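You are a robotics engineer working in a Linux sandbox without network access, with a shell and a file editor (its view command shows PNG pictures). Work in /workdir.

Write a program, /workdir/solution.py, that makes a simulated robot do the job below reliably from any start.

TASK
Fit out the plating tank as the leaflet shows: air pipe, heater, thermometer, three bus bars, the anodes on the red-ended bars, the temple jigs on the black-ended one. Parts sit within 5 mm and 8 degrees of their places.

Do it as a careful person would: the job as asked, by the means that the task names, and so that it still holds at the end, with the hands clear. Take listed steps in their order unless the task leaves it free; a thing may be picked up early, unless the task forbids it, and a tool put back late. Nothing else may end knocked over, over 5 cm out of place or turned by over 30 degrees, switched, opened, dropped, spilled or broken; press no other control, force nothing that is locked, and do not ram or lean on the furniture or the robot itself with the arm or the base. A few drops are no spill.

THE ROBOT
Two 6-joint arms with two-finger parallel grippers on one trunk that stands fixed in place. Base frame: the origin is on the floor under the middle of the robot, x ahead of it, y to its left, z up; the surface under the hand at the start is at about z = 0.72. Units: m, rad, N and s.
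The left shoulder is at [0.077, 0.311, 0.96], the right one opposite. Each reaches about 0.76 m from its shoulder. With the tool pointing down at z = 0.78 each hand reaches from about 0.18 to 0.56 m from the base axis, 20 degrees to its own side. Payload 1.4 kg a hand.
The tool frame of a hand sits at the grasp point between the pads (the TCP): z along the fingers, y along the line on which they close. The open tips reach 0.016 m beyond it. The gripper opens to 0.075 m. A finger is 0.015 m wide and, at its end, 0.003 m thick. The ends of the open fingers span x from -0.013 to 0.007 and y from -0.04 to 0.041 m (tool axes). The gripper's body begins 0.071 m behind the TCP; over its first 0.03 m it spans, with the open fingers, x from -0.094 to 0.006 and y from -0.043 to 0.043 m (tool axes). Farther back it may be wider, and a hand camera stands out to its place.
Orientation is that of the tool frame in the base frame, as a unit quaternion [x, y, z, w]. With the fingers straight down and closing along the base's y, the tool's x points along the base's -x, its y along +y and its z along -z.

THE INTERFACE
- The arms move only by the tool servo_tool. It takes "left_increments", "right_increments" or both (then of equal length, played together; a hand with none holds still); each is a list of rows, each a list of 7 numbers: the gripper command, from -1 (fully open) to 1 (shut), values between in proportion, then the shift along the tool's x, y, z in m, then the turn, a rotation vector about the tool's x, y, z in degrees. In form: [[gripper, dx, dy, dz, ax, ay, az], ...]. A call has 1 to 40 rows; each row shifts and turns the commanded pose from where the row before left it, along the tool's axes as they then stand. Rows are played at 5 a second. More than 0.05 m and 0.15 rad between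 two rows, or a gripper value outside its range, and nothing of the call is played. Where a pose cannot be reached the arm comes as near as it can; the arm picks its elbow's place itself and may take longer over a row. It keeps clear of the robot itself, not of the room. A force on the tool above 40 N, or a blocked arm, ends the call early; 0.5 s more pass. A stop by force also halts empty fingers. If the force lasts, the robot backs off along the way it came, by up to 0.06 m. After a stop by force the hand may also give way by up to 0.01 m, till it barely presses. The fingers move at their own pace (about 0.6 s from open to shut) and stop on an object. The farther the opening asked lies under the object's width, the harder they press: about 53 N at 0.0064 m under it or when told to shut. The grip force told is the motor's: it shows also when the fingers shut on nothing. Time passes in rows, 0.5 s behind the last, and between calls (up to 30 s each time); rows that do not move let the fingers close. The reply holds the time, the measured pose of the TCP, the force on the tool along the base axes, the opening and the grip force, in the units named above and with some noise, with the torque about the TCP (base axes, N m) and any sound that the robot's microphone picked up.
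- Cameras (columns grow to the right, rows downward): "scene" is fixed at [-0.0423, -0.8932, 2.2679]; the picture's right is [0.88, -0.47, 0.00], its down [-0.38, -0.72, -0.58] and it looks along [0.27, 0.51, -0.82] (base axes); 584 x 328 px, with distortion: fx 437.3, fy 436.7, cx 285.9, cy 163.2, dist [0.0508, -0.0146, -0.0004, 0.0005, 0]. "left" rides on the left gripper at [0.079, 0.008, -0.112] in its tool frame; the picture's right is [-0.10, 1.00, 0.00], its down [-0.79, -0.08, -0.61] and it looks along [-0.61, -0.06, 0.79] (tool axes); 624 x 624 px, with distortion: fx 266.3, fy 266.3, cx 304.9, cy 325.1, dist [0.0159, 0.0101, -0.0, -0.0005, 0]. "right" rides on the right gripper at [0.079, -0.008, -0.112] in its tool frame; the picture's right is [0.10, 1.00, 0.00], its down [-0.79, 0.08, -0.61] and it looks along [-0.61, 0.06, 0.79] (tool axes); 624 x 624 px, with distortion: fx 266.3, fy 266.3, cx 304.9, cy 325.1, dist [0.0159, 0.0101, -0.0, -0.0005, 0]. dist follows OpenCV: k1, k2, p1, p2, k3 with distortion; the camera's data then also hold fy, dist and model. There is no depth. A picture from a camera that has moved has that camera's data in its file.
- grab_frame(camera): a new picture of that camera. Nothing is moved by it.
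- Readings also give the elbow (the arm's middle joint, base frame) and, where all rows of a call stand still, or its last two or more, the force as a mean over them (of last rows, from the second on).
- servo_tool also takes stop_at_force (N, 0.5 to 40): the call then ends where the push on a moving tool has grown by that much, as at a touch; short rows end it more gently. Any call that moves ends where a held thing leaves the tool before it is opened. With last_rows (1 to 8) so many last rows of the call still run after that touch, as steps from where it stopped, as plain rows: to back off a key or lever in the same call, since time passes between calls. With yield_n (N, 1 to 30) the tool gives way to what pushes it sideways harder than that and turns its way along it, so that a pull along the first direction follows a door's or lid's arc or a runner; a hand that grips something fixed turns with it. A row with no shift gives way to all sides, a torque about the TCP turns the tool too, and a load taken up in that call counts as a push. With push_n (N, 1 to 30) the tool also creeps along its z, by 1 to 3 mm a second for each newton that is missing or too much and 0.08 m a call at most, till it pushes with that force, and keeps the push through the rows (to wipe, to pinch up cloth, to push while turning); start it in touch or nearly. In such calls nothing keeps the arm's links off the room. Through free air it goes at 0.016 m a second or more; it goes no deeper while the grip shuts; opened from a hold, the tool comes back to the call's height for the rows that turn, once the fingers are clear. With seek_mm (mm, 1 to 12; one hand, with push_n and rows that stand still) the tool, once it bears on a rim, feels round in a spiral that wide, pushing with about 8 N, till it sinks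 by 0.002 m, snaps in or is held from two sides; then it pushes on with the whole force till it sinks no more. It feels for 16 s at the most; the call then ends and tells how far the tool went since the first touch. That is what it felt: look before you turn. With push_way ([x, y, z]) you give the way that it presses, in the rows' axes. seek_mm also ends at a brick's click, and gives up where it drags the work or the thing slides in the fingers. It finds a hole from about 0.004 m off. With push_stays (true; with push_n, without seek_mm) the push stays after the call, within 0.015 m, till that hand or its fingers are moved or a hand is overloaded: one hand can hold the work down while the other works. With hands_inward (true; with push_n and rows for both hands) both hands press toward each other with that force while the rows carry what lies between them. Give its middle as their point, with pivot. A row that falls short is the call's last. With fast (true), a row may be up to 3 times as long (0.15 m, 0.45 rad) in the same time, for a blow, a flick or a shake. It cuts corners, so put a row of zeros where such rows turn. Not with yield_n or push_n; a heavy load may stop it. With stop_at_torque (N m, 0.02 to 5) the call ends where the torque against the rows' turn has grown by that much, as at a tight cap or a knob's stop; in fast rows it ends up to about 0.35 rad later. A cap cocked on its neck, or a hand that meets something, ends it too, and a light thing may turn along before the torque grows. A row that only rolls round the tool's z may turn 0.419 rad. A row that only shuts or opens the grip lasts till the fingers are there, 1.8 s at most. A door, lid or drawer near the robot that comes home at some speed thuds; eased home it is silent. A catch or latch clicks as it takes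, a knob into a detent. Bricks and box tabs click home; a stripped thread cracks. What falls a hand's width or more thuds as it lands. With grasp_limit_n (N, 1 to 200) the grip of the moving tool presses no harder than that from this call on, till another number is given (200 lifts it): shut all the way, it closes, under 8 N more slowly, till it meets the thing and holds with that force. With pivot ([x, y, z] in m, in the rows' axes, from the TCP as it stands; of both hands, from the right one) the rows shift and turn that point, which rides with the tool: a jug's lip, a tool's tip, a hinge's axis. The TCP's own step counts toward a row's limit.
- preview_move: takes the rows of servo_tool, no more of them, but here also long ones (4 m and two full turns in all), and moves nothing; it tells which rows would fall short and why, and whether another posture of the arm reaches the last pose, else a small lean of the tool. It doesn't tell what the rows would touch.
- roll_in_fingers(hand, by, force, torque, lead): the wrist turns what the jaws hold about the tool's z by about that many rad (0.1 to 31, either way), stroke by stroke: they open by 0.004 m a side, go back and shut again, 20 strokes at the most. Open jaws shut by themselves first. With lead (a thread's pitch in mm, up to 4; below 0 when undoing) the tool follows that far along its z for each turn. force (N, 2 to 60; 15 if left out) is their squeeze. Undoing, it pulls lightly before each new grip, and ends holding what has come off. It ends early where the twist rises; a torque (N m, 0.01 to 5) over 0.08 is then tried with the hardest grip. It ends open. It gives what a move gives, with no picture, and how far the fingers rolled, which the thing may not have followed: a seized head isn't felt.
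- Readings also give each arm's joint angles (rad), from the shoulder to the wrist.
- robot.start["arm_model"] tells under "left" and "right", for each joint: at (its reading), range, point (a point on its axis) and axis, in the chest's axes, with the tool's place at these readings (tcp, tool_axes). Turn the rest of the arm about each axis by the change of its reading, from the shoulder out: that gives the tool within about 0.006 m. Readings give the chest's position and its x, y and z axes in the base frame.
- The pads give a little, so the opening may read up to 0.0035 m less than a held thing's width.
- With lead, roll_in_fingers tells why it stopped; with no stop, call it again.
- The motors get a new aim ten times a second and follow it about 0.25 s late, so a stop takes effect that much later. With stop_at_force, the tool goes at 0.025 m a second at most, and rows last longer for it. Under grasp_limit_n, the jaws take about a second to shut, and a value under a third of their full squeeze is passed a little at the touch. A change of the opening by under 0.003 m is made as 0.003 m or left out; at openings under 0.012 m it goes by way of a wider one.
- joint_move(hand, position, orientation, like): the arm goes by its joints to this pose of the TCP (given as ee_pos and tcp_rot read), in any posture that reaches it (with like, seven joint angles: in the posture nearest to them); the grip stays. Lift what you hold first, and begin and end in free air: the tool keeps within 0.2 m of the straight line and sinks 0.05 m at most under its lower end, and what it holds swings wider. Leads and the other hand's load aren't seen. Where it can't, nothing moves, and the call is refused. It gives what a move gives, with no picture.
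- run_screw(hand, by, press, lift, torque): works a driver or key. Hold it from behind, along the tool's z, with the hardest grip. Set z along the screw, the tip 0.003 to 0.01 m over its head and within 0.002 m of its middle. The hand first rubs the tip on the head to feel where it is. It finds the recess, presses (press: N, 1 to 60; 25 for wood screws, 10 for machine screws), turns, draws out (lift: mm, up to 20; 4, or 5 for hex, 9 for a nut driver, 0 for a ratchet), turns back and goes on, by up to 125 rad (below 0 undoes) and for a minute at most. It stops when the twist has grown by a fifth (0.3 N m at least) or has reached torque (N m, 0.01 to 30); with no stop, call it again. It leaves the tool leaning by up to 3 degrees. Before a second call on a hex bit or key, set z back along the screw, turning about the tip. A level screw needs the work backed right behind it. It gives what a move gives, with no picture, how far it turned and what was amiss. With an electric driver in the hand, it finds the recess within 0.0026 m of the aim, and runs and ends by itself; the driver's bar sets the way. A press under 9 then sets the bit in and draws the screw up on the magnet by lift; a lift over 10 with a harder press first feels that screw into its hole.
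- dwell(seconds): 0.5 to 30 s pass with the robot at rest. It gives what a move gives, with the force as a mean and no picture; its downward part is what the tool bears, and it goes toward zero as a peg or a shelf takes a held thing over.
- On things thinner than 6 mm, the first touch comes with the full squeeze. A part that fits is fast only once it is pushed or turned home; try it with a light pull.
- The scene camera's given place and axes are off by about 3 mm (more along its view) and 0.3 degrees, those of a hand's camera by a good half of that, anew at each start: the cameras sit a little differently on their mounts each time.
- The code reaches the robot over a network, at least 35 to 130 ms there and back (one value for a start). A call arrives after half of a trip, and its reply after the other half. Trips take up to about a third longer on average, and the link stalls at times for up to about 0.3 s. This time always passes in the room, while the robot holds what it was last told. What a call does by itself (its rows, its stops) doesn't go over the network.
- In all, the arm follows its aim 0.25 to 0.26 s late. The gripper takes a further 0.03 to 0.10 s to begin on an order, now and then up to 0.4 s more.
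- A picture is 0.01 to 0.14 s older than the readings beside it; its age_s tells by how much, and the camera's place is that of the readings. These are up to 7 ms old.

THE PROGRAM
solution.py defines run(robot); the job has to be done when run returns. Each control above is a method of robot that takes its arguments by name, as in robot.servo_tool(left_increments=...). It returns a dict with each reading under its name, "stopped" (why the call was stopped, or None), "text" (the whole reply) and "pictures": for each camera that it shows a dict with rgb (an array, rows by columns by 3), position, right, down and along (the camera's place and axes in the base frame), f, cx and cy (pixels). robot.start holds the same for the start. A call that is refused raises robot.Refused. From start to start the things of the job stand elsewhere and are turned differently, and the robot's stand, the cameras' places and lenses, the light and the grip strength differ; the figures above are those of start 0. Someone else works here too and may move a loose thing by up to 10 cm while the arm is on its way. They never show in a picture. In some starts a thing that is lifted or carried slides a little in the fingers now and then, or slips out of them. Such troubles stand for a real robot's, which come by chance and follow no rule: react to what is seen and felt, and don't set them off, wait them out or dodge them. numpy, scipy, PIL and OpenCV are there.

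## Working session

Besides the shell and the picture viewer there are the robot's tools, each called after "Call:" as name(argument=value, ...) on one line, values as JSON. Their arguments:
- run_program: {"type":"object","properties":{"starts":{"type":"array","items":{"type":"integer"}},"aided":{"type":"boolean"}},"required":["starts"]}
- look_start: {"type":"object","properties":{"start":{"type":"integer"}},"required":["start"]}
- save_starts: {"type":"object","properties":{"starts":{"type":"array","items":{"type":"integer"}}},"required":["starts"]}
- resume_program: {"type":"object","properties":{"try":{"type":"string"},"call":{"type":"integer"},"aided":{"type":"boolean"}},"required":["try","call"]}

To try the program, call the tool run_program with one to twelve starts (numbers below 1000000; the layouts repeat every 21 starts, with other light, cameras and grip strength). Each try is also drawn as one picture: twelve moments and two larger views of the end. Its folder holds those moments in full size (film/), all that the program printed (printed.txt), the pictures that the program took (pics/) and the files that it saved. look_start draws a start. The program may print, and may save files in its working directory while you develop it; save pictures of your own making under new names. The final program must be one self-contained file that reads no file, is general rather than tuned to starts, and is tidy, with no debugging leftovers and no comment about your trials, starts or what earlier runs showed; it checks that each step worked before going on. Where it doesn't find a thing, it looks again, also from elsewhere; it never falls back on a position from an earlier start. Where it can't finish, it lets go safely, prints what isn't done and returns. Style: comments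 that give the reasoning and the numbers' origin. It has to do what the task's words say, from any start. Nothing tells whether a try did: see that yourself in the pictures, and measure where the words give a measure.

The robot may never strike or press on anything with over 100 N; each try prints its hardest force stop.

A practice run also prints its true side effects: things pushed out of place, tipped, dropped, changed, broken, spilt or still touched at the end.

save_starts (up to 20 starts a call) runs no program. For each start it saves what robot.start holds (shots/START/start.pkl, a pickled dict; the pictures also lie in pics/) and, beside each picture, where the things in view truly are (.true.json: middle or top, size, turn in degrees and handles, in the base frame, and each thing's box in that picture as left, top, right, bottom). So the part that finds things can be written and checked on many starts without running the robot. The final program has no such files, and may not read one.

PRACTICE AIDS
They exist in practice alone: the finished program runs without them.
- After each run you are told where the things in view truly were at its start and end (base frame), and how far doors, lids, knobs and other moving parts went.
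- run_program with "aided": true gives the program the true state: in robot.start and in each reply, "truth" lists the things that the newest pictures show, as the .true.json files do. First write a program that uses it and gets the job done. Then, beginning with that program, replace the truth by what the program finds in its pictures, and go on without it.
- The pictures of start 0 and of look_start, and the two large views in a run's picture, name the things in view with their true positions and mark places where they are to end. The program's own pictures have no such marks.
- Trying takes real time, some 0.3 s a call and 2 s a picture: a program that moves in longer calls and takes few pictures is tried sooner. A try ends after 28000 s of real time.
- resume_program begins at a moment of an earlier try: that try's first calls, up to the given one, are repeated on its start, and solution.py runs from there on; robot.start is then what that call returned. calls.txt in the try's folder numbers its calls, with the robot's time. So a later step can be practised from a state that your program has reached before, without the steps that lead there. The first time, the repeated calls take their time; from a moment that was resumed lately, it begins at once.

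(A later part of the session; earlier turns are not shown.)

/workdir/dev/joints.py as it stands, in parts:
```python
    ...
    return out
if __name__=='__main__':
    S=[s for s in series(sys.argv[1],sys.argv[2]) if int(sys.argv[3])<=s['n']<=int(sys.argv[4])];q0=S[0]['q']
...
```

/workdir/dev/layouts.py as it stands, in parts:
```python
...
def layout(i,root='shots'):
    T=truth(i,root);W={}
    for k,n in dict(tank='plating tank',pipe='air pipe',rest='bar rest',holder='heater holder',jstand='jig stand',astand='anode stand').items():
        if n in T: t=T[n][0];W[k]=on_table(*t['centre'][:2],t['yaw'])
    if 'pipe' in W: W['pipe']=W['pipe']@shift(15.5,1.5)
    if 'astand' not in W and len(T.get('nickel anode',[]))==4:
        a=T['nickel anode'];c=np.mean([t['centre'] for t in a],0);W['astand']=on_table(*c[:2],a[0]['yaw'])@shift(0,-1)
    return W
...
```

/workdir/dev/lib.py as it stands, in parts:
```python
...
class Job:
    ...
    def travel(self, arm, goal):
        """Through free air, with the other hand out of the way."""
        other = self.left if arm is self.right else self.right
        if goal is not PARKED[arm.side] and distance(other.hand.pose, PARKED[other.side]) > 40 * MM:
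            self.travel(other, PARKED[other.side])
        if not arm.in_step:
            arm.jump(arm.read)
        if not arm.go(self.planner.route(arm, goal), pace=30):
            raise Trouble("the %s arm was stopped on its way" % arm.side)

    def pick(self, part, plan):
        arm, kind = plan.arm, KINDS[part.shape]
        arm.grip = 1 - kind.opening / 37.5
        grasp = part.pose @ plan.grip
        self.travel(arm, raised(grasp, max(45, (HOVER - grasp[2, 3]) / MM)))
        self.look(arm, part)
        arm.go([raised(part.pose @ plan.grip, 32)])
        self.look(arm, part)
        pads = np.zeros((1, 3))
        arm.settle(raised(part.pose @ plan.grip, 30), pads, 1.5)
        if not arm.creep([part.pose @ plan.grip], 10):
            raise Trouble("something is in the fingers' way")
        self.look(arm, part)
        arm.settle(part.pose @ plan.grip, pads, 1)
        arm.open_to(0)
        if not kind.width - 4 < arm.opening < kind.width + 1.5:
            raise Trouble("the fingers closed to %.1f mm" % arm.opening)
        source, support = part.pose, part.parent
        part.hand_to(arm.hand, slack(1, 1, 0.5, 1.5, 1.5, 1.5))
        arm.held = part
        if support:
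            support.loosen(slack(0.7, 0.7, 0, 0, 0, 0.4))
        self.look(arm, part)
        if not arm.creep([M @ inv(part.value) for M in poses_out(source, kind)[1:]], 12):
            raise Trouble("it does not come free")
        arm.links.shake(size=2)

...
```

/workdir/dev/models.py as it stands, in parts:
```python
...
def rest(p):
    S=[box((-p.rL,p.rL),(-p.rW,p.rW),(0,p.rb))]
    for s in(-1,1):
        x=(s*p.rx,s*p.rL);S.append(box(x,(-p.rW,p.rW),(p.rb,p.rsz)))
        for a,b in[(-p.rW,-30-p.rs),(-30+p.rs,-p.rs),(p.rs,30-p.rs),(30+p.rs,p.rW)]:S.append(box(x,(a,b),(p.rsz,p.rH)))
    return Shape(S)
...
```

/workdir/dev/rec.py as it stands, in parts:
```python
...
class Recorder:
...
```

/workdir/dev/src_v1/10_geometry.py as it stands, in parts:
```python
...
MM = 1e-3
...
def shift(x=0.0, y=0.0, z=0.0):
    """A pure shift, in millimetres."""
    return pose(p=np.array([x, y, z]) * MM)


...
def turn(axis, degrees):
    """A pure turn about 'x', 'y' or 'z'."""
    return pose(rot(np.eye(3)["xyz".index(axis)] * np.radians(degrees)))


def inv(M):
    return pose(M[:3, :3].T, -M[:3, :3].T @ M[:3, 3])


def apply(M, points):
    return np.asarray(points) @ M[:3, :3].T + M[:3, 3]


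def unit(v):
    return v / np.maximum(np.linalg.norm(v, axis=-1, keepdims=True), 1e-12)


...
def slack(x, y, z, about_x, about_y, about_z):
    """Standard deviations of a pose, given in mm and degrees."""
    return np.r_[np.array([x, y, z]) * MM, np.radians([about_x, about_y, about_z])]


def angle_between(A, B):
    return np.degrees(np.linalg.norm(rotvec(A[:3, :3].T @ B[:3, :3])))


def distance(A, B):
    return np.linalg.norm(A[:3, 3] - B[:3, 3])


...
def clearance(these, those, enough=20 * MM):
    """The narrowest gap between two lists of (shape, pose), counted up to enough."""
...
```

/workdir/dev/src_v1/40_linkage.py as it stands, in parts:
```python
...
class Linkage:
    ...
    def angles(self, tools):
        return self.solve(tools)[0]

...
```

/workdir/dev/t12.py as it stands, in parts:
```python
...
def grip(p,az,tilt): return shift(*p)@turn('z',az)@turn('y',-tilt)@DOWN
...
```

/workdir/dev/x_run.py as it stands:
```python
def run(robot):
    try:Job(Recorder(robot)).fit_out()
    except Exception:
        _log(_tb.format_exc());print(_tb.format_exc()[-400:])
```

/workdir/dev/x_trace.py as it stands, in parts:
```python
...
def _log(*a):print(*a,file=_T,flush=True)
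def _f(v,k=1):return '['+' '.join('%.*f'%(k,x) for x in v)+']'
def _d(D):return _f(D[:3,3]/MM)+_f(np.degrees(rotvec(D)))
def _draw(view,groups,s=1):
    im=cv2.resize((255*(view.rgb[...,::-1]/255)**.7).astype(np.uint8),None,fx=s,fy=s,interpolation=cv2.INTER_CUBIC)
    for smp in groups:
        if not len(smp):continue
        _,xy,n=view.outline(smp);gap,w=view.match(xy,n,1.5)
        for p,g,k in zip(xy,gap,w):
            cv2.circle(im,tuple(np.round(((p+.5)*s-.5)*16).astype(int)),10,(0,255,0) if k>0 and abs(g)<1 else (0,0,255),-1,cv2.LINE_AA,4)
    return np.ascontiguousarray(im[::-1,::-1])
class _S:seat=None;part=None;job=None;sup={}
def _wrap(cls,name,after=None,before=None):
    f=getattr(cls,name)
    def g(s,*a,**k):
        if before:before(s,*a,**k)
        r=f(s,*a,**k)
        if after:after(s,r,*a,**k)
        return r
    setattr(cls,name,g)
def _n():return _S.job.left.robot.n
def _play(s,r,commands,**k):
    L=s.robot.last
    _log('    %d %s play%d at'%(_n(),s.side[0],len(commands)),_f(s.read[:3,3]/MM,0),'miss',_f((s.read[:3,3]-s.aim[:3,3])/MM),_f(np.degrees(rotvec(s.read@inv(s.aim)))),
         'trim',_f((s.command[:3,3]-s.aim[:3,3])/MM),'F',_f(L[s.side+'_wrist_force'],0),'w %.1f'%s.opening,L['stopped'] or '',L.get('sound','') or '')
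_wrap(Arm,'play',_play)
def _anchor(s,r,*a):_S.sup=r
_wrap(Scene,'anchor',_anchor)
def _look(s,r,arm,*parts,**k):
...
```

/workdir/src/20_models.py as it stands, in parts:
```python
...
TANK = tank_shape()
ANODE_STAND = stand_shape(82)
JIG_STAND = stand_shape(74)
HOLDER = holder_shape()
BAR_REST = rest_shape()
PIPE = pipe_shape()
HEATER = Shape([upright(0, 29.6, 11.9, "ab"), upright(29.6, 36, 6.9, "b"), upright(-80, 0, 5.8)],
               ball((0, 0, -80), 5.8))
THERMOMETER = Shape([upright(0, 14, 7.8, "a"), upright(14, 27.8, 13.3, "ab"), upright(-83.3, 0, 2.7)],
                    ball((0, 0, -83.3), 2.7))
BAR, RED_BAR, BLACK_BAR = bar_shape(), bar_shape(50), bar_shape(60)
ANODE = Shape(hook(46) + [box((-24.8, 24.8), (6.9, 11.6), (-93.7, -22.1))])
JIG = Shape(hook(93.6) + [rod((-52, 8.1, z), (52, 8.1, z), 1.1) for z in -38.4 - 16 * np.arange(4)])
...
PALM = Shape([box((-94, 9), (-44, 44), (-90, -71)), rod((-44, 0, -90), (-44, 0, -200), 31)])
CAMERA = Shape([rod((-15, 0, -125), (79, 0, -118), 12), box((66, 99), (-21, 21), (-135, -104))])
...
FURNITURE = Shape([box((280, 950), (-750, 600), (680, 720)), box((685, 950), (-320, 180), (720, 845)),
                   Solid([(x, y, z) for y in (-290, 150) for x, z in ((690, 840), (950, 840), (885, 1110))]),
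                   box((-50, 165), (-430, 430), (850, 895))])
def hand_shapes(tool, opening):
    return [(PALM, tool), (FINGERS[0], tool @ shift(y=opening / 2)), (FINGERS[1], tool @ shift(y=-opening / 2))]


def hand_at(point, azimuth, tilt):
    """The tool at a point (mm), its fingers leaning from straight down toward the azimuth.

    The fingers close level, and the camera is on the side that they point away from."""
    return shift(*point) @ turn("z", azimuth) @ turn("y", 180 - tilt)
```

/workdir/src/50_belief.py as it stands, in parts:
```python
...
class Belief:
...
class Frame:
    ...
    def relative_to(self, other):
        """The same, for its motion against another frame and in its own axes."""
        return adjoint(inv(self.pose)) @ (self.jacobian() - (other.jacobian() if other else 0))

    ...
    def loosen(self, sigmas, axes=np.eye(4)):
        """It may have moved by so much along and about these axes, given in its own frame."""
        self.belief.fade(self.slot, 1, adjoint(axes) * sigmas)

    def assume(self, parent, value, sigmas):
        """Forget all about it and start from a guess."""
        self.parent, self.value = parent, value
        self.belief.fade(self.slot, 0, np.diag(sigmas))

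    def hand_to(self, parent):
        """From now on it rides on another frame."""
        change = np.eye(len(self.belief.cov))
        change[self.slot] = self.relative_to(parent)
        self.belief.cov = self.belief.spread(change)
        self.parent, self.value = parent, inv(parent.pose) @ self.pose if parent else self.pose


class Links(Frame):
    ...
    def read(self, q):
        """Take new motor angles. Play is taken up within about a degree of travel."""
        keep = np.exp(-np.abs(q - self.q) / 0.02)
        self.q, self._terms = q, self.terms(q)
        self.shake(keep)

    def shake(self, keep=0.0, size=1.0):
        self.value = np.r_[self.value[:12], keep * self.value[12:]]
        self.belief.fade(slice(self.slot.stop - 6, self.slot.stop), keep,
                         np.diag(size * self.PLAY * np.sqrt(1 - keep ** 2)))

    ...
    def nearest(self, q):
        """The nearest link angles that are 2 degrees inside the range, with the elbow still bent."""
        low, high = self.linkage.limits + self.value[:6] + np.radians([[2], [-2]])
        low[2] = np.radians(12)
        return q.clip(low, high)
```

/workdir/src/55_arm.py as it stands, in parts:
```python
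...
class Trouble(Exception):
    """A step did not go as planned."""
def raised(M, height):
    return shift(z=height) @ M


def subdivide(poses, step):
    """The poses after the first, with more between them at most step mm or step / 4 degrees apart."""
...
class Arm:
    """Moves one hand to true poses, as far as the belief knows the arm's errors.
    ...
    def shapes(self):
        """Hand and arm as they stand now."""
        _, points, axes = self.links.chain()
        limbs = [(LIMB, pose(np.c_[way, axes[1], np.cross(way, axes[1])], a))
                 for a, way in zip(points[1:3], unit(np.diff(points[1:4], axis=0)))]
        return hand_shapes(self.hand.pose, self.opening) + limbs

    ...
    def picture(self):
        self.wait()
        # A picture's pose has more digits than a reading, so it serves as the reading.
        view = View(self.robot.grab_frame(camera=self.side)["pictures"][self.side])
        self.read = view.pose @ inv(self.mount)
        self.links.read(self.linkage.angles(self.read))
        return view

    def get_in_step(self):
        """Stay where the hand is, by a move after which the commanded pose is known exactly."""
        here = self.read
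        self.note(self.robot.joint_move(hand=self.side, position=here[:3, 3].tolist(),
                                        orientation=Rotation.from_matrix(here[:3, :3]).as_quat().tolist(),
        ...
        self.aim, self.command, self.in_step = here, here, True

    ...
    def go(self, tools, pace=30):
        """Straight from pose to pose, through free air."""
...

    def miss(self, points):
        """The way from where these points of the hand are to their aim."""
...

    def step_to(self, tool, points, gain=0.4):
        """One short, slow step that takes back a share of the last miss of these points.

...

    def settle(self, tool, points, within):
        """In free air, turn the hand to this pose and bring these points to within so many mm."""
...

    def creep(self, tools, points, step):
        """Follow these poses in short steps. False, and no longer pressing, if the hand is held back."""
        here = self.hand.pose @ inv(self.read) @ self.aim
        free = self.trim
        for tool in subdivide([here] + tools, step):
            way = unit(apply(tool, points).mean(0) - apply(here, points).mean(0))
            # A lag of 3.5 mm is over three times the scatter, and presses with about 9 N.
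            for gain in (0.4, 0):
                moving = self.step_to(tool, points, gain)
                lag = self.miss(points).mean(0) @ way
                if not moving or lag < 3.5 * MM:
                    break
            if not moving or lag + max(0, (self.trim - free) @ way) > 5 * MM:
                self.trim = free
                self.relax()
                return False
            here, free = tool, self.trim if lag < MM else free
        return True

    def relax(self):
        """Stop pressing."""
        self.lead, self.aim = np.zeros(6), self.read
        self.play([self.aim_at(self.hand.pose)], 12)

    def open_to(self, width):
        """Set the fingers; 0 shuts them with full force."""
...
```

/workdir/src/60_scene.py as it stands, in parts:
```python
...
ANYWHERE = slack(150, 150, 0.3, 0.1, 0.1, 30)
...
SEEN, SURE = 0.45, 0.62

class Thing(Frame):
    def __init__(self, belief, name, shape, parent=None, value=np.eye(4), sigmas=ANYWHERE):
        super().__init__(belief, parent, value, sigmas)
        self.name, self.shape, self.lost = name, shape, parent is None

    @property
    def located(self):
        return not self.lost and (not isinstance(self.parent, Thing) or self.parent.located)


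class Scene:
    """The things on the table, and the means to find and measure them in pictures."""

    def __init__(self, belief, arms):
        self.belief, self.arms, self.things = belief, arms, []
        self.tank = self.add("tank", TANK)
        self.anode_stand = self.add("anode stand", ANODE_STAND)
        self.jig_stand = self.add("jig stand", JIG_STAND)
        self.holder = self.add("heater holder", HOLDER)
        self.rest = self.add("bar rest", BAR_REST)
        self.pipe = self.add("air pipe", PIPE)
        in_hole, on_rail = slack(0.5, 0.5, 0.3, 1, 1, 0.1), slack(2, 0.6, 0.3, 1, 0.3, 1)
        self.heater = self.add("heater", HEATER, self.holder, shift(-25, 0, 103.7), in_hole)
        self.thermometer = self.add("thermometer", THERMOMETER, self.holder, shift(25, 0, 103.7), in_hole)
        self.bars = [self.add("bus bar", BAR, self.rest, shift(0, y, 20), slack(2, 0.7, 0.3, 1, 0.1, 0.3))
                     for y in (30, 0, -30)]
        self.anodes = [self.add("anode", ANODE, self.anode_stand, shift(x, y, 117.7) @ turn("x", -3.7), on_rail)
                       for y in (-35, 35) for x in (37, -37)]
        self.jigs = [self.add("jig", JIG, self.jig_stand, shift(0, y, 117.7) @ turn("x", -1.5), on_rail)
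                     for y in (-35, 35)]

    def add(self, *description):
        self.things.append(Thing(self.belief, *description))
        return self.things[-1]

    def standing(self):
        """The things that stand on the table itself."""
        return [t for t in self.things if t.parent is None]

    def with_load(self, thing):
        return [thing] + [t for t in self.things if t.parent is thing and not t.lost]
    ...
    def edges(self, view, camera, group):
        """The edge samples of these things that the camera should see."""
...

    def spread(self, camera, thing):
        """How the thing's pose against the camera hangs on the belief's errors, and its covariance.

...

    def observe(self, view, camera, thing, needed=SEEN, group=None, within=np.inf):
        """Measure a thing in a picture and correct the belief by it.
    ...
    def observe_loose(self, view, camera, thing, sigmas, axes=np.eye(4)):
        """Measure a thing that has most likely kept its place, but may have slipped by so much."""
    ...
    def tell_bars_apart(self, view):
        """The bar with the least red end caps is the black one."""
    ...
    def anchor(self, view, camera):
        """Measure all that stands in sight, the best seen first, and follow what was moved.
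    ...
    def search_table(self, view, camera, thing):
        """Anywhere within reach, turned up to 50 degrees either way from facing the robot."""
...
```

```bash
cd /workdir && python3 - <<'E'
def sub(path,a,b,n=1):
    t=open(path).read();assert t.count(a)>=1,(path,a);open(path,'w').write(t.replace(a,b,n))
t=open('src/55_arm.py').read()
a=t.index('    def creep(');b=t.index('    def relax(')
t=t[:a]+'''    def creep(self, start, end, points, step):
        """From one pose to the next in short steps. False, and no longer pressing, if the hand is held back."""
        way, free = unit(apply(end, points).mean(0) - apply(start, points).mean(0)), self.trim
        for tool in subdivide([start, end], step):
            # A lag of 3.5 mm is three times the scatter: see whether it lasts.
            for gain in (0.4, 0):
                moving = self.step_to(tool, points, gain)
                lag = self.miss(points).mean(0) @ way
                if not moving or lag < 3.5 * MM:
                    break
            # A command 6 mm beyond what the hand touches presses with about 11 N.
            if not moving or lag + max(0, (self.trim - free) @ way) > 6 * MM:
                self.trim = free
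                self.relax()
                return False
            free = self.trim if lag < 1.5 * MM else free
        return True

'''+t[b:]
open('src/55_arm.py','w').write(t)
t=open('src/60_scene.py').read()
a=t.index('class Thing(');b=t.index('    def standing(')
t=t[:a]+'''class Thing(Frame):
    def __init__(self, belief, name, shape):
        super().__init__(belief, None, np.eye(4), ANYWHERE)
        self.name, self.shape, self.lost = name, shape, True

    @property
    def located(self):
        return not self.lost and (not isinstance(self.parent, Thing) or self.parent.located)


class Part(Thing):
    """A thing that is to be fitted. Its home is the seat where it is kept beforehand."""

    def __init__(self, belief, name, shape, home=None):
        super().__init__(belief, name, shape)
        self.kind, self.home = KINDS[name], home
        if home:
            self.rest_in(home)

    def rest_in(self, seat):
        self.assume(seat.fixture, seat.local @ turn("x", self.kind.hang), self.kind.play)
        self.lost = False

    def sits_in(self, seat):
        """The task allows 5 mm and 8 degrees; some of that is kept back for errors of measurement."""
        return self.located and distance(self.pose, seat.pose) < 4 * MM and angle_between(self.pose, seat.pose) < 7


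class Seat:
    """A place for a part on a fixture, in mm."""

    def __init__(self, fixture, u, v, z):
        self.fixture, self.u, self.v, self.z = fixture, u, v, z

    @property
    def local(self):
        return shift(self.u, self.v, self.z)

    @property
    def pose(self):
        return self.fixture.pose @ self.local


class BarSeat(Seat):
    """A hook's place on a bus bar in the tank. The bar has some play in its notches."""

    def __init__(self, tank, bar, u):
        super().__init__(tank, u, 0, 125.7)
        self.bar = bar

    @property
    def local(self):
        u, v, _ = apply(self.bar.value, (self.u * MM, 0, 7.7 * MM)) / MM
        return shift((u + self.u) / 2, v, self.z)


class Scene:
    """The things on the table, and the means to find and measure them in pictures."""

    def __init__(self, belief, arms):
        self.belief, self.arms = belief, arms
        self.tank = Thing(belief, "tank", TANK)
        self.anode_stand = Thing(belief, "anode stand", ANODE_STAND)
        self.jig_stand = Thing(belief, "jig stand", JIG_STAND)
        self.holder = Thing(belief, "heater holder", HOLDER)
        self.rest = Thing(belief, "bar rest", BAR_REST)
        self.pipe = Part(belief, "air pipe", PIPE)
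        self.heater = Part(belief, "heater", HEATER, Seat(self.holder, -25, 0, 103.7))
        self.thermometer = Part(belief, "thermometer", THERMOMETER, Seat(self.holder, 25, 0, 103.7))
        self.bars = [Part(belief, "bus bar", BAR, Seat(self.rest, 0, v, 20)) for v in (30, 0, -30)]
        self.anodes = [Part(belief, "anode", ANODE, Seat(self.anode_stand, u, v, 117.7))
                       for v in (-35, 35) for u in (37, -37)]
        self.jigs = [Part(belief, "jig", JIG, Seat(self.jig_stand, 0, v, 117.7)) for v in (-35, 35)]
        self.things = [frame for frame in belief.frames if isinstance(frame, Thing)]

'''+t[b:]
open('src/60_scene.py','w').write(t)
E
cat > src/25_kinds.py <<'E'
# ------------------------------------------------- how each part is handled

class Kind:
    """Lengths are in mm, in the part's own frame.

    The pads close on width at point, from one of the azimuths. way_out leads from the
    seat up into free air and way_in back down. Their rows are (u, v, height, step): a
    place to stop at and the length of the steps that lead there. u counts away from the
    fixture's middle. tips are the points that have to be right on the way. Let go, the
    part tilts by hang and has so much play in its seat."""

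    def __init__(self, point, width, azimuths, way_out, way_in, tips, play, hang=0, leans=(0,)):
        self.width, self.opening = width, width + 16
        self.way_out, self.way_in, self.tips = way_out, way_in, np.array(tips) * MM
        self.play, self.hang, self.leans = play, hang, leans
        self.grips = np.array([hand_at(point, azimuth, tilt) for azimuth in azimuths for tilt in range(10, 58, 3)])


def straight(*stops):
    return [(0, 0, height, step) for height, step in stops]


def rod_kind(width):
    """Heater and thermometer reach 86 mm into holes with under a millimetre to spare."""
    return Kind((0, 0, 21), width, range(0, 360, 10), straight((0, 0), (9, 3), (96, 8)),
                straight((108, 0), (93, 3), (76, 2.5), (0, 8)), [(0, 0, -85)], slack(0.5, 0.5, 0.3, 1, 1, 0.1))


def hook_kind(way_down, tip, hang):
    """A hook passes its bar a little behind its seat, so that strap and plate clear it,
    and is drawn in before its lip, which is 14 mm long, gets there."""
    return Kind((0, 0, 21.5), 17.8, (90,), [(0, 0, 0, 0), (0, 0, 16, 4), (0, 3, 26, 5), (0, 3, 106, 12)],
                way_down + [(0, 0.5, 22, 5), (0, 0, 0, 3)], [tip], slack(2, 0.6, 0.3, 1, 0.3, 1), hang)


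KINDS = {
    "air pipe": Kind((-108, -24, 130), 15.8, range(0, 360, 10), straight((0, 0), (25, 8)),
                     straight((125, 0), (60, 12), (20, 8), (0, 3)), [(-80, -24, 0), (80, 24, 0)],
                     slack(1.2, 1.2, 0.3, 0.7, 0.3, 0.8)),
    "heater": rod_kind(23.8),
    "thermometer": rod_kind(26.6),
    # The far bar lies beyond the reach of an upright hand. Leaning, it still finds its
    # notches by their chamfers, and it rights itself when let go.
    "bus bar": Kind((0, 0, 6), 5.8, (0, 180), straight((0, 0), (12, 4), (45, 12)),
                    straight((45, 0), (17, 5), (0, 3)), [(-129, 0, -8), (129, 0, -8)],
                    slack(2, 0.7, 0.3, 1.5, 0.1, 0.3), leans=range(0, 28, 3)),
    "anode": hook_kind([(0, 3.5, 110, 0), (0, 3.5, 42, 10)], (0, 0, -10), -3.7),
    # A jig's wires would graze the heater's head or the dial: it comes down 10 mm farther in.
    "jig": hook_kind([(-10, 2, 114, 0), (-10, 2, 102, 3), (-10, 2, 86, 3), (-10, 1.5, 44, 10)], (0, 5, -50), -1.5),
}
E
cat > src/70_planner.py <<'E'
# ------------------------------------------------------------------- planning

class Plan:
    """Which arm takes a part by which grip to which seat, and how far it leans when set down."""

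    def __init__(self, cost, arm, grip, seat, lean):
        self.cost, self.arm, self.grip, self.seat, self.lean = cost, arm, grip, seat, lean


def poses_out(source, kind):
    return [source @ shift(*stop[:3]) for stop in kind.way_out]


def poses_in(seat, kind, lean):
    """A leaning bar turns about its lower edge, and stays a little higher."""
    leaning = shift(0, 0, 0.14 * lean - 5) @ turn("x", lean) @ shift(0, 0, 5)
    return [seat.pose @ shift(u * np.sign(seat.u), v, height) @ leaning for u, v, height, _ in kind.way_in]


class Planner:
    ROOM = 12 * MM  # kept to the ends of the arm's range, for corrections

    def __init__(self, scene):
        self.scene = scene

    def obstacles(self, without):
        return self.scene.shapes(without) + [(FURNITURE, np.eye(4))]

    def transfer(self, part, seat, source=None):
        """The best plan to take the part from source to the seat, or None. With no source it is in a hand."""
        kind, options = part.kind, []
        if source is None:
            arms, grips, room = [arm for arm in self.scene.arms if arm.held is part], inv(part.value)[None], 4 * MM
        else:
            arms, grips, room = self.scene.arms, kind.grips, self.ROOM
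        tilts = np.degrees(np.arccos(-grips[:, 2, 2]))
        for arm, lean in itertools.product(arms, kind.leans):
            poses = np.array(([] if source is None else poses_out(source, kind)) + poses_in(seat, kind, lean))
            tools = poses[:, None] @ grips
            margin = arm.links.margin(tools).min(0)
            wrist_yaw = np.degrees(np.abs(arm.linkage.angles(tools)[..., 4])).max(0)
            # Prefer a hand that is near upright, straight on its arm and well inside its range.
            cost = np.abs(tilts - 25) / 10 + wrist_yaw / 30 + lean / 5 + (0.03 - margin).clip(0) / (6 * MM)
            options += [(Plan(cost[i], arm, grips[i], seat, lean), tools[:, i]) for i in np.flatnonzero(margin > room)]
        obstacles, best = self.obstacles([part]), None
        for plan, tools in sorted(options, key=lambda option: option[0].cost)[:150]:
            if best and plan.cost > best.cost:
                break
            # The fingertips may come within 4 mm of things; the rest of the hand keeps 12 mm.
            gap = min(min(3 * clearance(hand_shapes(tool, kind.opening)[1:], obstacles, 4 * MM),
                          clearance([(PALM, tool), (CAMERA, tool)], obstacles, 12 * MM))
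                      for tool in (tools[0], tools[-1]))
            plan.cost += (12 * MM - gap) / (3 * MM)
            if gap > 0 and (not best or plan.cost < best.cost):
                best = plan
        return best

    def route(self, arm, goal):
        """Tool poses from where the hand is to the goal: up by the shoulder, across by the joints, down."""
        start, root = arm.hand.pose, arm.links.root
        obstacles = self.obstacles([arm.held])
        obstacles += [s for other in self.scene.arms if other is not arm
                      for s in other.shapes() + [(CAMERA, other.hand.pose)]]

        def gap(tool):
            load = [(arm.held.shape, tool @ arm.held.value)] if arm.held else []
            return clearance(hand_shapes(tool, arm.opening) + [(CAMERA, tool)] + load, obstacles, 25 * MM)

        def lifted(tool, height):
            q = arm.linkage.angles(inv(root) @ tool)
            angle = max(0, height - tool[2, 3]) / np.linalg.norm(tool[:2, 3] - root[:2, 3] - arm.linkage.base[:2])
            return arm.links.nearest(q + angle * np.array([0, -1, 0, 0.5, 0, 0]))

        best, ends = (-np.inf, None), [(tool, gap(tool)) for tool in (start, goal)]
        for height in (0, 0.94, 0.97, 1.0, 1.03, 1.06, 1.1):
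            corners = [lifted(start, 0), lifted(start, height), lifted(goal, height), lifted(goal, 0)]
            way = [root @ arm.linkage.tool(a + (b - a) * share) for a, b in zip(corners, corners[1:])
                   for share in np.linspace(0, 1, int(np.abs(b - a).max() / 0.04) + 2)[1:] if (a != b).any()]
            way = way or [start]
            # The gap may be as narrow as it is at either end, and must widen from there.
            spare = min(gap(tool) - min(20 * MM, *(g + 0.15 * distance(tool, end) - MM for end, g in ends))
                        for tool in way)
            best = max(best, (spare, way), key=lambda option: option[0])
            if spare >= 0:
                break
        if best[0] < -12 * MM:
            raise Trouble("no free way for the %s hand" % arm.side)
        return best[1]
E
cat > src/80_job.py <<'E'
# -------------------------------------------------------------------- the job

PARKED = {"left": hand_at((320, 420, 1030), 0, 15), "right": hand_at((320, -420, 1030), 0, 15)}
LOOKOUTS = {"left": [hand_at((370, 220, 1050), 0, 12), hand_at((430, 100, 1030), -25, 25),
                     hand_at((370, 330, 1050), -15, 12)],
            "right": [hand_at((370, -250, 1050), 0, 12), hand_at((430, -130, 1020), 25, 25),
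                      hand_at((370, -380, 1050), 10, 12)]}
HOVER = 0.93  # a hand this high clears everything on the table by 30 mm
SLIP = slack(7, 0.2, 7, 1, 7, 1)  # between the pads a part can slide and swing, in the tool's axes
ASTRAY = slack(6, 6, 6, 8, 5, 5)  # a part that has missed its seat


class Job:
    def __init__(self, robot):
        self.belief = Belief()
        self.arms = self.left, self.right = [Arm(robot, self.belief, side) for side in ("left", "right")]
        self.scene = Scene(self.belief, self.arms)
        self.planner = Planner(self.scene)

    # -- looking

    def look(self, arm):
        """Take a picture and measure what stands on the table."""
        self.view = arm.picture()
        self.supports = self.scene.anchor(self.view, arm.camera)

    def survey(self):
        """Find whatever is missing, from as many lookouts as it takes."""
        scene = self.scene
        near = {self.left: [scene.tank, scene.anode_stand, scene.holder],
                self.right: [scene.tank, scene.rest, scene.jig_stand, scene.pipe]}
        for round_number, arm in itertools.product(range(3), self.arms):
            missing = [t for t in scene.standing() if t.lost]
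            # Two pictures with each hand teach the belief that arm's errors.
            if round_number == 2 and not missing and scene.bars[0].shape is not BAR:
                return
            self.travel(arm, LOOKOUTS[arm.side][round_number])
            self.look(arm)
            for thing in missing:
                if round_number or thing in near[arm]:
                    scene.search_table(self.view, arm.camera, thing)
            if scene.rest.located and scene.bars[0].shape is BAR:
                scene.tell_bars_apart(self.view)
        for thing in scene.standing():
            if thing.lost:
                raise Trouble("the %s is not to be seen" % thing.name)

    def check_source(self, arm, part):
        """Look at a part that is about to be taken."""
        expected = part.pose
        self.look(arm)
        if self.scene.observe_loose(self.view, arm.camera, part, ASTRAY) < SEEN:
            fixture = part.parent or part
            (part if self.supports.get(fixture, 0) >= SEEN else fixture).lost = True
            raise Trouble("the %s is not where it was" % part.name)
        if distance(part.pose, expected) > 12 * MM or angle_between(part.pose, expected) > 8:
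            raise Trouble("the %s has been moved" % part.name)

    def check_hold(self, arm):
        """Look at the part in the hand, which may have slid or fallen out."""
        part, expected = arm.held, arm.held.value
        self.look(arm)
        if arm.opening < part.kind.width - 3.5:
            self.note_fall(arm)
        if self.scene.observe_loose(self.view, arm.camera, part, SLIP, inv(part.value)) < SEEN:
            raise Trouble("the %s cannot be made out in the hand" % part.name)
        if distance(part.value, expected) > 6 * MM or angle_between(part.value, expected) > 5:
            raise Trouble("the %s has slid in the fingers" % part.name)

    def check_seat(self, arm, seat):
        """Look at the part in the hand and at where it is going."""
        expected = seat.pose
        self.check_hold(arm)
        if self.supports.get(seat.fixture, SEEN) < SEEN:
            seat.fixture.lost = True
            raise Trouble("the %s is not where it was" % seat.fixture.name)
        if isinstance(seat, BarSeat):
            self.scene.observe(self.view, arm.camera, seat.bar)
        if distance(seat.pose, expected) > 12 * MM:
            raise Trouble("the %s has been moved" % seat.fixture.name)

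    def note_fall(self, arm):
        part, arm.held = arm.held, None
        part.hand_to(None)
        part.lost = True
        raise Trouble("the %s has fallen out of the hand" % part.name)

    # -- moving

    def travel(self, arm, goal):
        """Through free air, with the other hand out of the way."""
        other = self.left if arm is self.right else self.right
        if goal is not PARKED[arm.side] and distance(other.hand.pose, PARKED[other.side]) > 40 * MM:
            self.travel(other, PARKED[other.side])
        if not arm.in_step:
            arm.get_in_step()
        if not arm.go(self.planner.route(arm, goal)):
            raise Trouble("the %s arm was stopped on its way" % arm.side)

    def withdraw(self, arm):
        """Straight up, until the hand and its load are above the rest or the arm's reach ends."""
        here = arm.hand.pose
        lowest = apply(arm.held.pose, arm.held.shape.corners)[:, 2].min() if arm.held else here[2, 3] - 0.06
        heights = [h for h in range(8, int((0.865 - lowest) / MM), 4) if arm.links.margin(raised(here, h)) > 3 * MM]
        if heights:
            arm.creep(here, raised(here, heights[-1]), arm.FINGERTIPS, 10)

    # -- one part

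    def pick(self, part, plan):
        arm, kind = plan.arm, part.kind

        def grasp(height=0):
            return raised(part.pose @ plan.grip, height)

        arm.grip = 1 - kind.opening / 37.5
        self.travel(arm, grasp(max(45, (HOVER - grasp()[2, 3]) / MM)))
        self.check_source(arm, part)
        arm.go([grasp(32)])
        self.check_source(arm, part)
        arm.settle(grasp(28), arm.FINGERTIPS, 1.5)
        if not arm.creep(grasp(28), grasp(), arm.FINGERTIPS, 6):
            raise Trouble("something is in the fingers' way")
        self.check_source(arm, part)
        arm.settle(grasp(), arm.FINGERTIPS, 1.2)
        arm.open_to(0)
        if not kind.width - 3.5 < arm.opening < kind.width + 1.5:
            arm.open_to(kind.opening)
            raise Trouble("the fingers did not close on the %s" % part.name)
        source, fixture = part.pose, part.parent
        part.hand_to(arm.hand)
        part.loosen(slack(0.5, 1.2, 0.5, 1.5, 1, 1.5), inv(part.value))  # the pads centre it and square it up
        arm.held = part
        if fixture:
            fixture.loosen(slack(0.7, 0.7, 0, 0, 0, 0.4))
        self.check_hold(arm)
        way = [M @ inv(part.value) for M in poses_out(part.pose, kind)]
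        for start, end, stop in zip(way, way[1:], kind.way_out[1:]):
            if not arm.creep(start, end, apply(part.value, kind.tips), stop[3]):
                raise Trouble("the %s does not come free" % part.name)
        arm.links.shake(size=2)
        part.loosen(slack(0.5, 0.2, 0.5, 0.5, 1, 0.5), inv(part.value))
        self.check_hold(arm)

    def put(self, plan):
        arm, seat, part = plan.arm, plan.seat, plan.arm.held
        kind = part.kind

        def tool(stop):
            return poses_in(seat, kind, plan.lean)[stop] @ inv(part.value)

        def tips():
            return apply(part.value, kind.tips)

        self.travel(arm, raised(tool(0), 8))
        part.loosen(slack(0.3, 0.1, 0.3, 0.3, 0.5, 0.3), inv(part.value))
        self.check_seat(arm, seat)
        arm.settle(tool(0), tips(), 1.5)
        for stop in range(1, len(kind.way_in)):
            self.check_seat(arm, seat)
            # Aim a little below the seat, to be sure of touching down.
            end = raised(tool(stop), -1.5) if stop == len(kind.way_in) - 1 else tool(stop)
            if not arm.creep(tool(stop - 1), end, tips(), kind.way_in[stop][3]):
                break
        self.check_seat(arm, seat)
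        if (arm.hand.pose @ inv(tool(-1)))[2, 3] > 3 * MM and False or arm.hand.pose[2, 3] - tool(-1)[2, 3] > 3 * MM:
            raise Trouble("the %s is held up on its way in" % part.name)
        arm.relax()
        arm.open_to(kind.opening)
        arm.held = None
        part.rest_in(seat)
        seat.fixture.loosen(slack(0.5, 0.5, 0, 0, 0, 0.2))
        arm.links.shake(size=2)
        arm.creep(arm.hand.pose, raised(arm.hand.pose, 36), arm.FINGERTIPS, 12)
        self.look(arm)
        part.lost = self.scene.observe_loose(self.view, arm.camera, part, ASTRAY) < SEEN

    def plan(self, part, seat, spare_seats):
        """Straight to the seat if a hand reaches; else by way of a free place, for a new grip."""
        source = None if any(arm.held is part for arm in self.arms) else part.pose
        plan = self.planner.transfer(part, seat, source)
        for spare in spare_seats:
            if not plan and not part.sits_in(spare) and self.planner.transfer(part, seat, spare.pose):
                if clearance([(part.shape, raised(spare.pose, 2))], self.scene.shapes([part])) > -2 * MM:
                    plan = self.planner.transfer(part, spare, source)
        if not plan:
            raise Trouble("no hand reaches with the %s" % part.name)
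        return plan

    def install(self, part, seat, spare_seats=()):
        """Bring a part to its seat, taking up again from wherever a step went wrong."""
        for _ in range(10):
            try:
                if not (part.located and seat.fixture.located):
                    raise SystemExit("lost")
                if part.parent is seat.fixture and part.sits_in(seat):
                    return
                plan = self.plan(part, seat, [*spare_seats, part.home] if part.home else [])
                if not plan.arm.held:
                    self.pick(part, plan)
                self.put(plan)
            except Trouble as trouble:
                print("%s: trying again" % trouble)
            for arm in self.arms:
                self.withdraw(arm)
        raise Trouble("the %s would not go into its place" % part.name)

    def fit_out(self):
        scene, tank = self.scene, self.scene.tank
        self.survey()
        self.install(scene.pipe, Seat(tank, 0, 0, 7.8))
        self.install(scene.heater, Seat(tank, -111, 26, 118))
        self.install(scene.thermometer, Seat(tank, 111, 26, 118))
        far, near, black = sorted(scene.bars, key=lambda bar: bar.shape is BLACK_BAR)
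        for bar, v in ((far, 48), (black, 0), (near, -48)):
            self.install(bar, Seat(tank, 0, v, 117.7))
        for anode, (bar, u) in zip(scene.anodes, ((far, 50), (far, -50), (near, 50), (near, -50))):
            self.install(anode, BarSeat(tank, bar, u), [BarSeat(tank, near, -50)])
        for jig, u in zip(scene.jigs, (60, -60)):
            self.install(jig, BarSeat(tank, black, u))
E
python3 - <<'E'
t=open('/workdir/src/80_job.py').read()
t=t.replace("if (arm.hand.pose @ inv(tool(-1)))[2, 3] > 3 * MM and False or arm.hand.pose[2, 3]","if arm.hand.pose[2, 3]").replace("        source, fixture = part.pose, part.parent\n","        fixture = part.parent\n")
open('/workdir/src/80_job.py','w').write(t)
t=open('/workdir/dev/x_trace.py').read()
a=t.index('def _anchor(')
t=t[:a].replace("def _play(s,r,commands,**k):","def _play(s,r,commands,*a,**k):").replace("_f((s.command[:3,3]-s.aim[:3,3])/MM)","_f(s.trim/MM)")+'''def _look(s,r,arm):
    _S.arm=arm;_S.t=_n()
    _log('  %d LOOK %s'%(_n(),arm.side[0]),' '.join('%s %.2f'%(t.name[:5],v) for t,v in s.supports.items()));_pic()
def _pic():
    s=_S.job;_os.makedirs('look',exist_ok=True)
    cv2.imwrite('look/%04d.jpg'%_n(),_draw(s.view,[s.scene.edges(s.view,_S.arm.camera,[t]) for t in s.scene.things if t.located]))
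_wrap(Job,'look',_look)
def _loose(sc,r,view,camera,p,*a):
    s=_S.job;arm=_S.arm;_pic()
    txt='      = %s %.2f'%(p.name,r)
    if _S.seat:txt+=' seat'+_d(inv(_S.seat.pose)@p.pose)+' sd'+_f(np.sqrt(np.diag(s.belief.spread(p.relative_to(s.scene.tank))))[:3]/MM)
    if getattr(_S,'plan',None):txt+=' grip'+_d(inv(p.pose)@arm.hand.pose@inv(_S.plan.grip)@pose(p=_S.plan.grip[:3,3])@pose(p=-_S.plan.grip[:3,3]))
    T=[t for t in arm.robot.last.get('truth',[]) if p.name in t['name']]
    if T:
        c=apply(p.pose,p.shape.centre-[0,0,.003*(p.name in('heater','thermometer'))]);t=min(T,key=lambda t:np.linalg.norm(c-t['centre']))
        txt+=' true'+_f((t['centre']-c)/MM)+' tilt %s'%t['tilt']
    _log(txt)
_wrap(Scene,'observe_loose',_loose)
def _pick(s,part,plan):
    _S.plan=plan;_S.seat=None;z=plan.grip[:3,2]
    _log('%d PICK %s %s az %.0f tilt %.0f lean %d'%(_n(),part.name,plan.arm.side,np.degrees(np.arctan2(z[1],z[0])),np.degrees(np.arccos(-z[2])),plan.lean))
_wrap(Job,'pick',before=_pick)
def _put(s,plan):_S.seat=plan.seat;_log('%d PUT %s %s u %.0f v %.0f lean %d'%(_n(),plan.arm.held.name,plan.seat.fixture.name,*(plan.seat.local[:2,3]/MM),plan.lean))
_wrap(Job,'put',before=_put)
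def _init(s,r,*a):_S.job=s
_wrap(Job,'__init__',_init)
def _trouble(s,*a):Exception.__init__(s,*a);_log('%d TROUBLE'%_n(),*a)
Trouble.__init__=_trouble
'''
open('/workdir/dev/x_trace.py','w').write(t)
open('/workdir/dev/x_run.py','w').write('''def run(robot):
    try:Job(Recorder(robot)).fit_out();_log('END')
    except (Exception,SystemExit):
        _log(_tb.format_exc());print(_tb.format_exc()[-300:])
''')
E
bash dev/build.sh dev/rec.py dev/x_trace.py dev/x_run.py; cat dev/t22.py | head -50; cat dev/layouts.py
```

```text
# plans on all layouts, ideal world
import sys,time;sys.path.insert(0,'dev')
from lib import *;from layouts import *
class R:pass
def desc(p):
    if not p:return '  --none--   '
    z=p.grip[:3,2];return '%s%3d/%2d/%2d g%d'%(p.arm.side[0],np.degrees(np.arctan2(z[1],z[0]))%360+.5,np.degrees(np.arccos(-z[2]))+.5,p.lean,p.gap/MM)
for i in map(int,sys.argv[1:]):
    r=R();r.start=start(i);J=Job(r);S=J.scene;W=layout(i);t0=time.time()
    for t,k in {S.tank:'tank',S.rest:'rest',S.anode_stand:'astand',S.jig_stand:'jstand',S.holder:'holder',S.pipe:'pipe'}.items():
        if k in W:t.value=W[k];t.lost=False
    out=[]
    def mv(part,*pl,try_=False):
        if not part.located:out.append('?');return True
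        seat=S.tank.pose@shift(*pl);p=J.planner.transfer(part,part.pose,seat,J.arms)
        if p or not try_:
            out.append(desc(p));part.parent,part.value=S.tank,shift(*pl)@turn('x',-3.7*(part.shape is ANODE))
        return p
    mv(S.pipe,0,0,7.8);mv(S.heater,-111,26,118);mv(S.thermometer,111,26,118)
    for b,v in zip(S.bars,(48,-48,0)):mv(b,0,v,117.7)
    out.append('\n   ')
    for a,(v,u) in zip(S.anodes,((48,50),(48,-50),(-48,50),(-48,-50))):
        if not mv(a,u,v,125.7,try_=True):mv(a,-50,-48,125.7);out[-1]+='>';mv(a,u,v,125.7)
    for j,u in zip(S.jigs,(60,-60)):mv(j,u,0,125.7)
    print(i,'|'.join(out),'%.1fs'%(time.time()-t0))
import json,glob,pickle
from lib import *
def truth(i,root='shots'):
    T={}
    for cam in('scene','left','right'):
        for t in json.load(open(f'/workdir/{root}/{i}/pics/000_{cam}.true.json'))['things']:
            T.setdefault(t['name'],{})[tuple(t['centre'])]=t
    return {k:list(v.values()) for k,v in T.items()}
def layout(i,root='shots'):
    T=truth(i,root);W={}
    for k,n in dict(tank='plating tank',pipe='air pipe',rest='bar rest',holder='heater holder',jstand='jig stand',astand='anode stand').items():
        if n in T: t=T[n][0];W[k]=on_table(*t['centre'][:2],t['yaw'])
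    if 'pipe' in W: W['pipe']=W['pipe']@shift(15.5,1.5)
    if 'astand' not in W and len(T.get('nickel anode',[]))==4:
        a=T['nickel anode'];c=np.mean([t['centre'] for t in a],0);W['astand']=on_table(*c[:2],a[0]['yaw'])@shift(0,-1)
    return W
def start(i,root='shots'): return pickle.load(open(f'/workdir/{root}/{i}/start.pkl','rb'))
```

```bash
cd /workdir && cat > dev/t22.py <<'E'
# plans on all layouts, ideal world
import sys,time;sys.path.insert(0,'dev')
from lib import *;from layouts import *
class R:pass
def desc(p):
    z=p.grip[:3,2];return '%s%3d/%2d/%2d'%(p.arm.side[0],np.degrees(np.arctan2(z[1],z[0]))%360+.5,np.degrees(np.arccos(-z[2]))+.5,p.lean)
def world(i):
    r=R();r.start=start(i);J=Job(r);S=J.scene;W=layout(i)
    for t,k in {S.tank:'tank',S.rest:'rest',S.anode_stand:'astand',S.jig_stand:'jstand',S.holder:'holder',S.pipe:'pipe'}.items():
        if k in W:t.value=W[k];t.lost=False
    for b,s in zip(S.bars,(RED_BAR,RED_BAR,BLACK_BAR)):b.shape=s
    return J
def dry(J):
    out=[];J.survey=lambda:None;J.withdraw=lambda a:None
    def pick(part,plan):out.append(desc(plan));J.part=part
    def put(plan):J.part.rest_in(plan.seat)
    J.pick,J.put=pick,put
    inst=J.install
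    def install(part,*a):
        if not part.located:out.append('?');return
        try:J.plan(part,a[0],[*(a[1] if len(a)>1 else []),part.home] if part.home else [])
        except Trouble:out.append('NONE-'+part.name);part.rest_in(a[0]);return
        inst(part,*a);out[-1]+='|'
    J.install=install;J.fit_out();return ''.join(out)
if __name__=='__main__':
  for i in map(int,sys.argv[1:]):
    t0=time.time();print(i,dry(world(i)),'%.1fs'%(time.time()-t0))
E
(OMP_NUM_THREADS=1 python3 dev/t22.py 0 1 2 3 4 5 6 7 8 9 10 > /tmp/a & OMP_NUM_THREADS=1 python3 dev/t22.py 11 12 13 14 15 16 17 18 19 20 > /tmp/b; wait; cat /tmp/a /tmp/b)
```

```text
0 r110/46/ 0|l 60/37/ 0|r120/52/ 0|r180/28/18|r180/31/ 6|r180/25/ 0|l 90/37/ 0r 90/43/ 0|l 90/52/ 0|l 90/55/ 0|l 90/37/ 0|r 90/37/ 0|r 90/49/ 0| 0.3s
1 r100/40/ 0|l 50/40/ 0|r110/40/ 0|r180/28/24|r180/28/12|r180/25/ 3|l 90/52/ 0r 90/43/ 0|l 90/52/ 0r 90/49/ 0|l 90/52/ 0r 90/37/ 0|l 90/52/ 0|?? 0.4s
2 r120/43/ 0|l 60/46/ 0|r100/43/ 0|r180/22/24|r180/28/12|r180/25/ 3|l 90/52/ 0r 90/46/ 0|l 90/52/ 0r 90/52/ 0|l 90/52/ 0r 90/37/ 0|l 90/52/ 0|r 90/37/ 0|r 90/43/ 0| 0.4s
3 r110/46/ 0|l 70/43/ 0|r120/49/ 0|l  0/40/27|r180/28/ 6|r180/25/ 0|l 90/40/ 0r 90/43/ 0|l 90/55/ 0|l 90/55/ 0|l 90/46/ 0|r 90/31/ 0|r 90/49/ 0| 1.7s
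4 r110/52/ 0|l 70/46/ 0|r120/46/ 0|r180/31/21|r180/31/ 9|r180/28/ 0|l 90/43/ 0r 90/49/ 0|NONE-anodel 90/55/ 0|l 90/43/ 0|r 90/37/ 0|r 90/52/ 0| 0.3s
5 r120/43/ 0|l 90/49/ 0|r140/40/ 0|r180/31/15|r180/28/ 6|r180/25/ 0|l 90/46/ 0r 90/40/ 0|l 90/46/ 0r 90/52/ 0|l 90/46/ 0r 90/40/ 0|l 90/46/ 0|r 90/31/ 0|r 90/43/ 0| 0.3s
6 r110/46/ 0|l 70/43/ 0|r130/43/ 0|r180/28/24|r180/31/12|r180/25/ 3|l 90/46/ 0r 90/46/ 0|l 90/46/ 0r 90/55/ 0|l 90/46/ 0r 90/43/ 0|l 90/46/ 0|r 90/37/ 0|r 90/49/ 0| 0.3s
7 r110/49/ 0|l 80/52/ 0|r120/49/ 0|r180/31/27|r180/28/18|r180/25/ 9|l 90/52/ 0r 90/49/ 0|l 90/52/ 0r 90/55/ 0|l 90/52/ 0r 90/46/ 0|l 90/52/ 0|r 90/40/ 0|r 90/52/ 0| 0.4s
8 r110/46/ 0|l 70/46/ 0|r130/40/ 0|r180/25/18|r180/28/ 6|r180/25/ 0|l 90/43/ 0r 90/43/ 0|l 90/43/ 0r 90/55/ 0|l 90/55/ 0|l 90/43/ 0|r 90/31/ 0|r 90/46/ 0| 0.4s
9 r 90/46/ 0|l 50/40/ 0|r110/46/ 0|r180/28/27|r180/22/18|r180/25/ 6|l 90/49/ 0r 90/49/ 0|l 90/49/ 0r 90/55/ 0|l 90/49/ 0r 90/40/ 0|l 90/49/ 0|r 90/40/ 0|r 90/46/ 0| 0.4s
10 r110/46/ 0|l 70/49/ 0|r130/37/ 0|r180/28/21|r180/28/ 9|r180/25/ 0|l 90/49/ 0r 90/43/ 0|l 90/49/ 0r 90/55/ 0|l 90/49/ 0r 90/43/ 0|l 90/49/ 0|r 90/37/ 0|r 90/46/ 0| 0.4s
11 r120/43/ 0|l 70/46/ 0|r130/40/ 0|r180/25/24|r180/28/12|r180/25/ 3|l 90/49/ 0r 90/46/ 0|l 90/49/ 0r 90/55/ 0|l 90/49/ 0r 90/40/ 0|l 90/49/ 0|r 90/37/ 0|r 90/46/ 0| 0.6s
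12 r120/43/ 0|l 70/43/ 0|r130/43/ 0|r180/22/21|r180/28/ 9|r180/25/ 0|l 90/46/ 0r 90/43/ 0|l 90/46/ 0r 90/52/ 0|l 90/46/ 0r 90/40/ 0|l 90/46/ 0|r 90/37/ 0|r 90/43/ 0| 1.3s
13 r120/43/ 0|l 70/43/ 0|r130/37/ 0|r180/31/15|r180/28/ 6|r180/25/ 0|l 90/40/ 0r 90/40/ 0|l 90/55/ 0|l 90/55/ 0|l 90/40/ 0|?? 0.4s
14 r100/40/ 0|l 60/43/ 0|r110/46/ 0|r180/25/18|r180/28/ 6|r180/25/ 0|l 90/49/ 0r 90/40/ 0|l 90/49/ 0r 90/49/ 0|l 90/49/ 0r 90/34/ 0|l 90/49/ 0|r 90/28/ 0|r 90/40/ 0| 0.6s
15 r110/46/ 0|l 80/49/ 0|r140/40/ 0|r180/31/15|r180/31/ 3|r180/25/ 0|l 90/43/ 0r 90/43/ 0|l 90/43/ 0r 90/55/ 0|l 90/55/ 0|l 90/43/ 0|r 90/31/ 0|r 90/46/ 0| 0.3s
16 r120/43/ 0|l 60/43/ 0|r110/40/ 0|r180/31/15|r180/28/ 6|r180/25/ 0|l 90/46/ 0r 90/40/ 0|l 90/46/ 0r 90/49/ 0|l 90/46/ 0r 90/34/ 0|l 90/46/ 0|r 90/28/ 0|r 90/40/ 0| 0.5s
17 r120/43/ 0|l 70/43/ 0|r130/43/ 0|r180/28/21|r180/28/12|r180/28/ 0|l 90/46/ 0r 90/43/ 0|l 90/46/ 0r 90/55/ 0|l 90/46/ 0r 90/40/ 0|l 90/46/ 0|r 90/37/ 0|r 90/46/ 0| 0.4s
18 r120/43/ 0|l 60/46/ 0|r110/46/ 0|r180/25/24|r180/28/12|r180/25/ 3|l 90/52/ 0r 90/46/ 0|l 90/52/ 0r 90/55/ 0|l 90/52/ 0r 90/40/ 0|l 90/52/ 0|r 90/37/ 0|r 90/46/ 0| 0.4s
19 l 50/46/ 0|l 80/52/ 0|r140/46/ 0|r180/28/27|r180/28/15|r180/25/ 6|l 90/52/ 0r 90/49/ 0|l 90/52/ 0r 90/55/ 0|l 90/52/ 0r 90/46/ 0|l 90/52/ 0|r 90/40/ 0|r 90/49/ 0| 0.3s
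20 r110/46/ 0|l 70/46/ 0|r110/40/ 0|r180/28/27|r180/28/18|r180/28/ 6|l 90/52/ 0r 90/49/ 0|l 90/52/ 0r 90/55/ 0|l 90/52/ 0r 90/43/ 0|l 90/52/ 0|r 90/40/ 0|r 90/46/ 0| 0.4s
```

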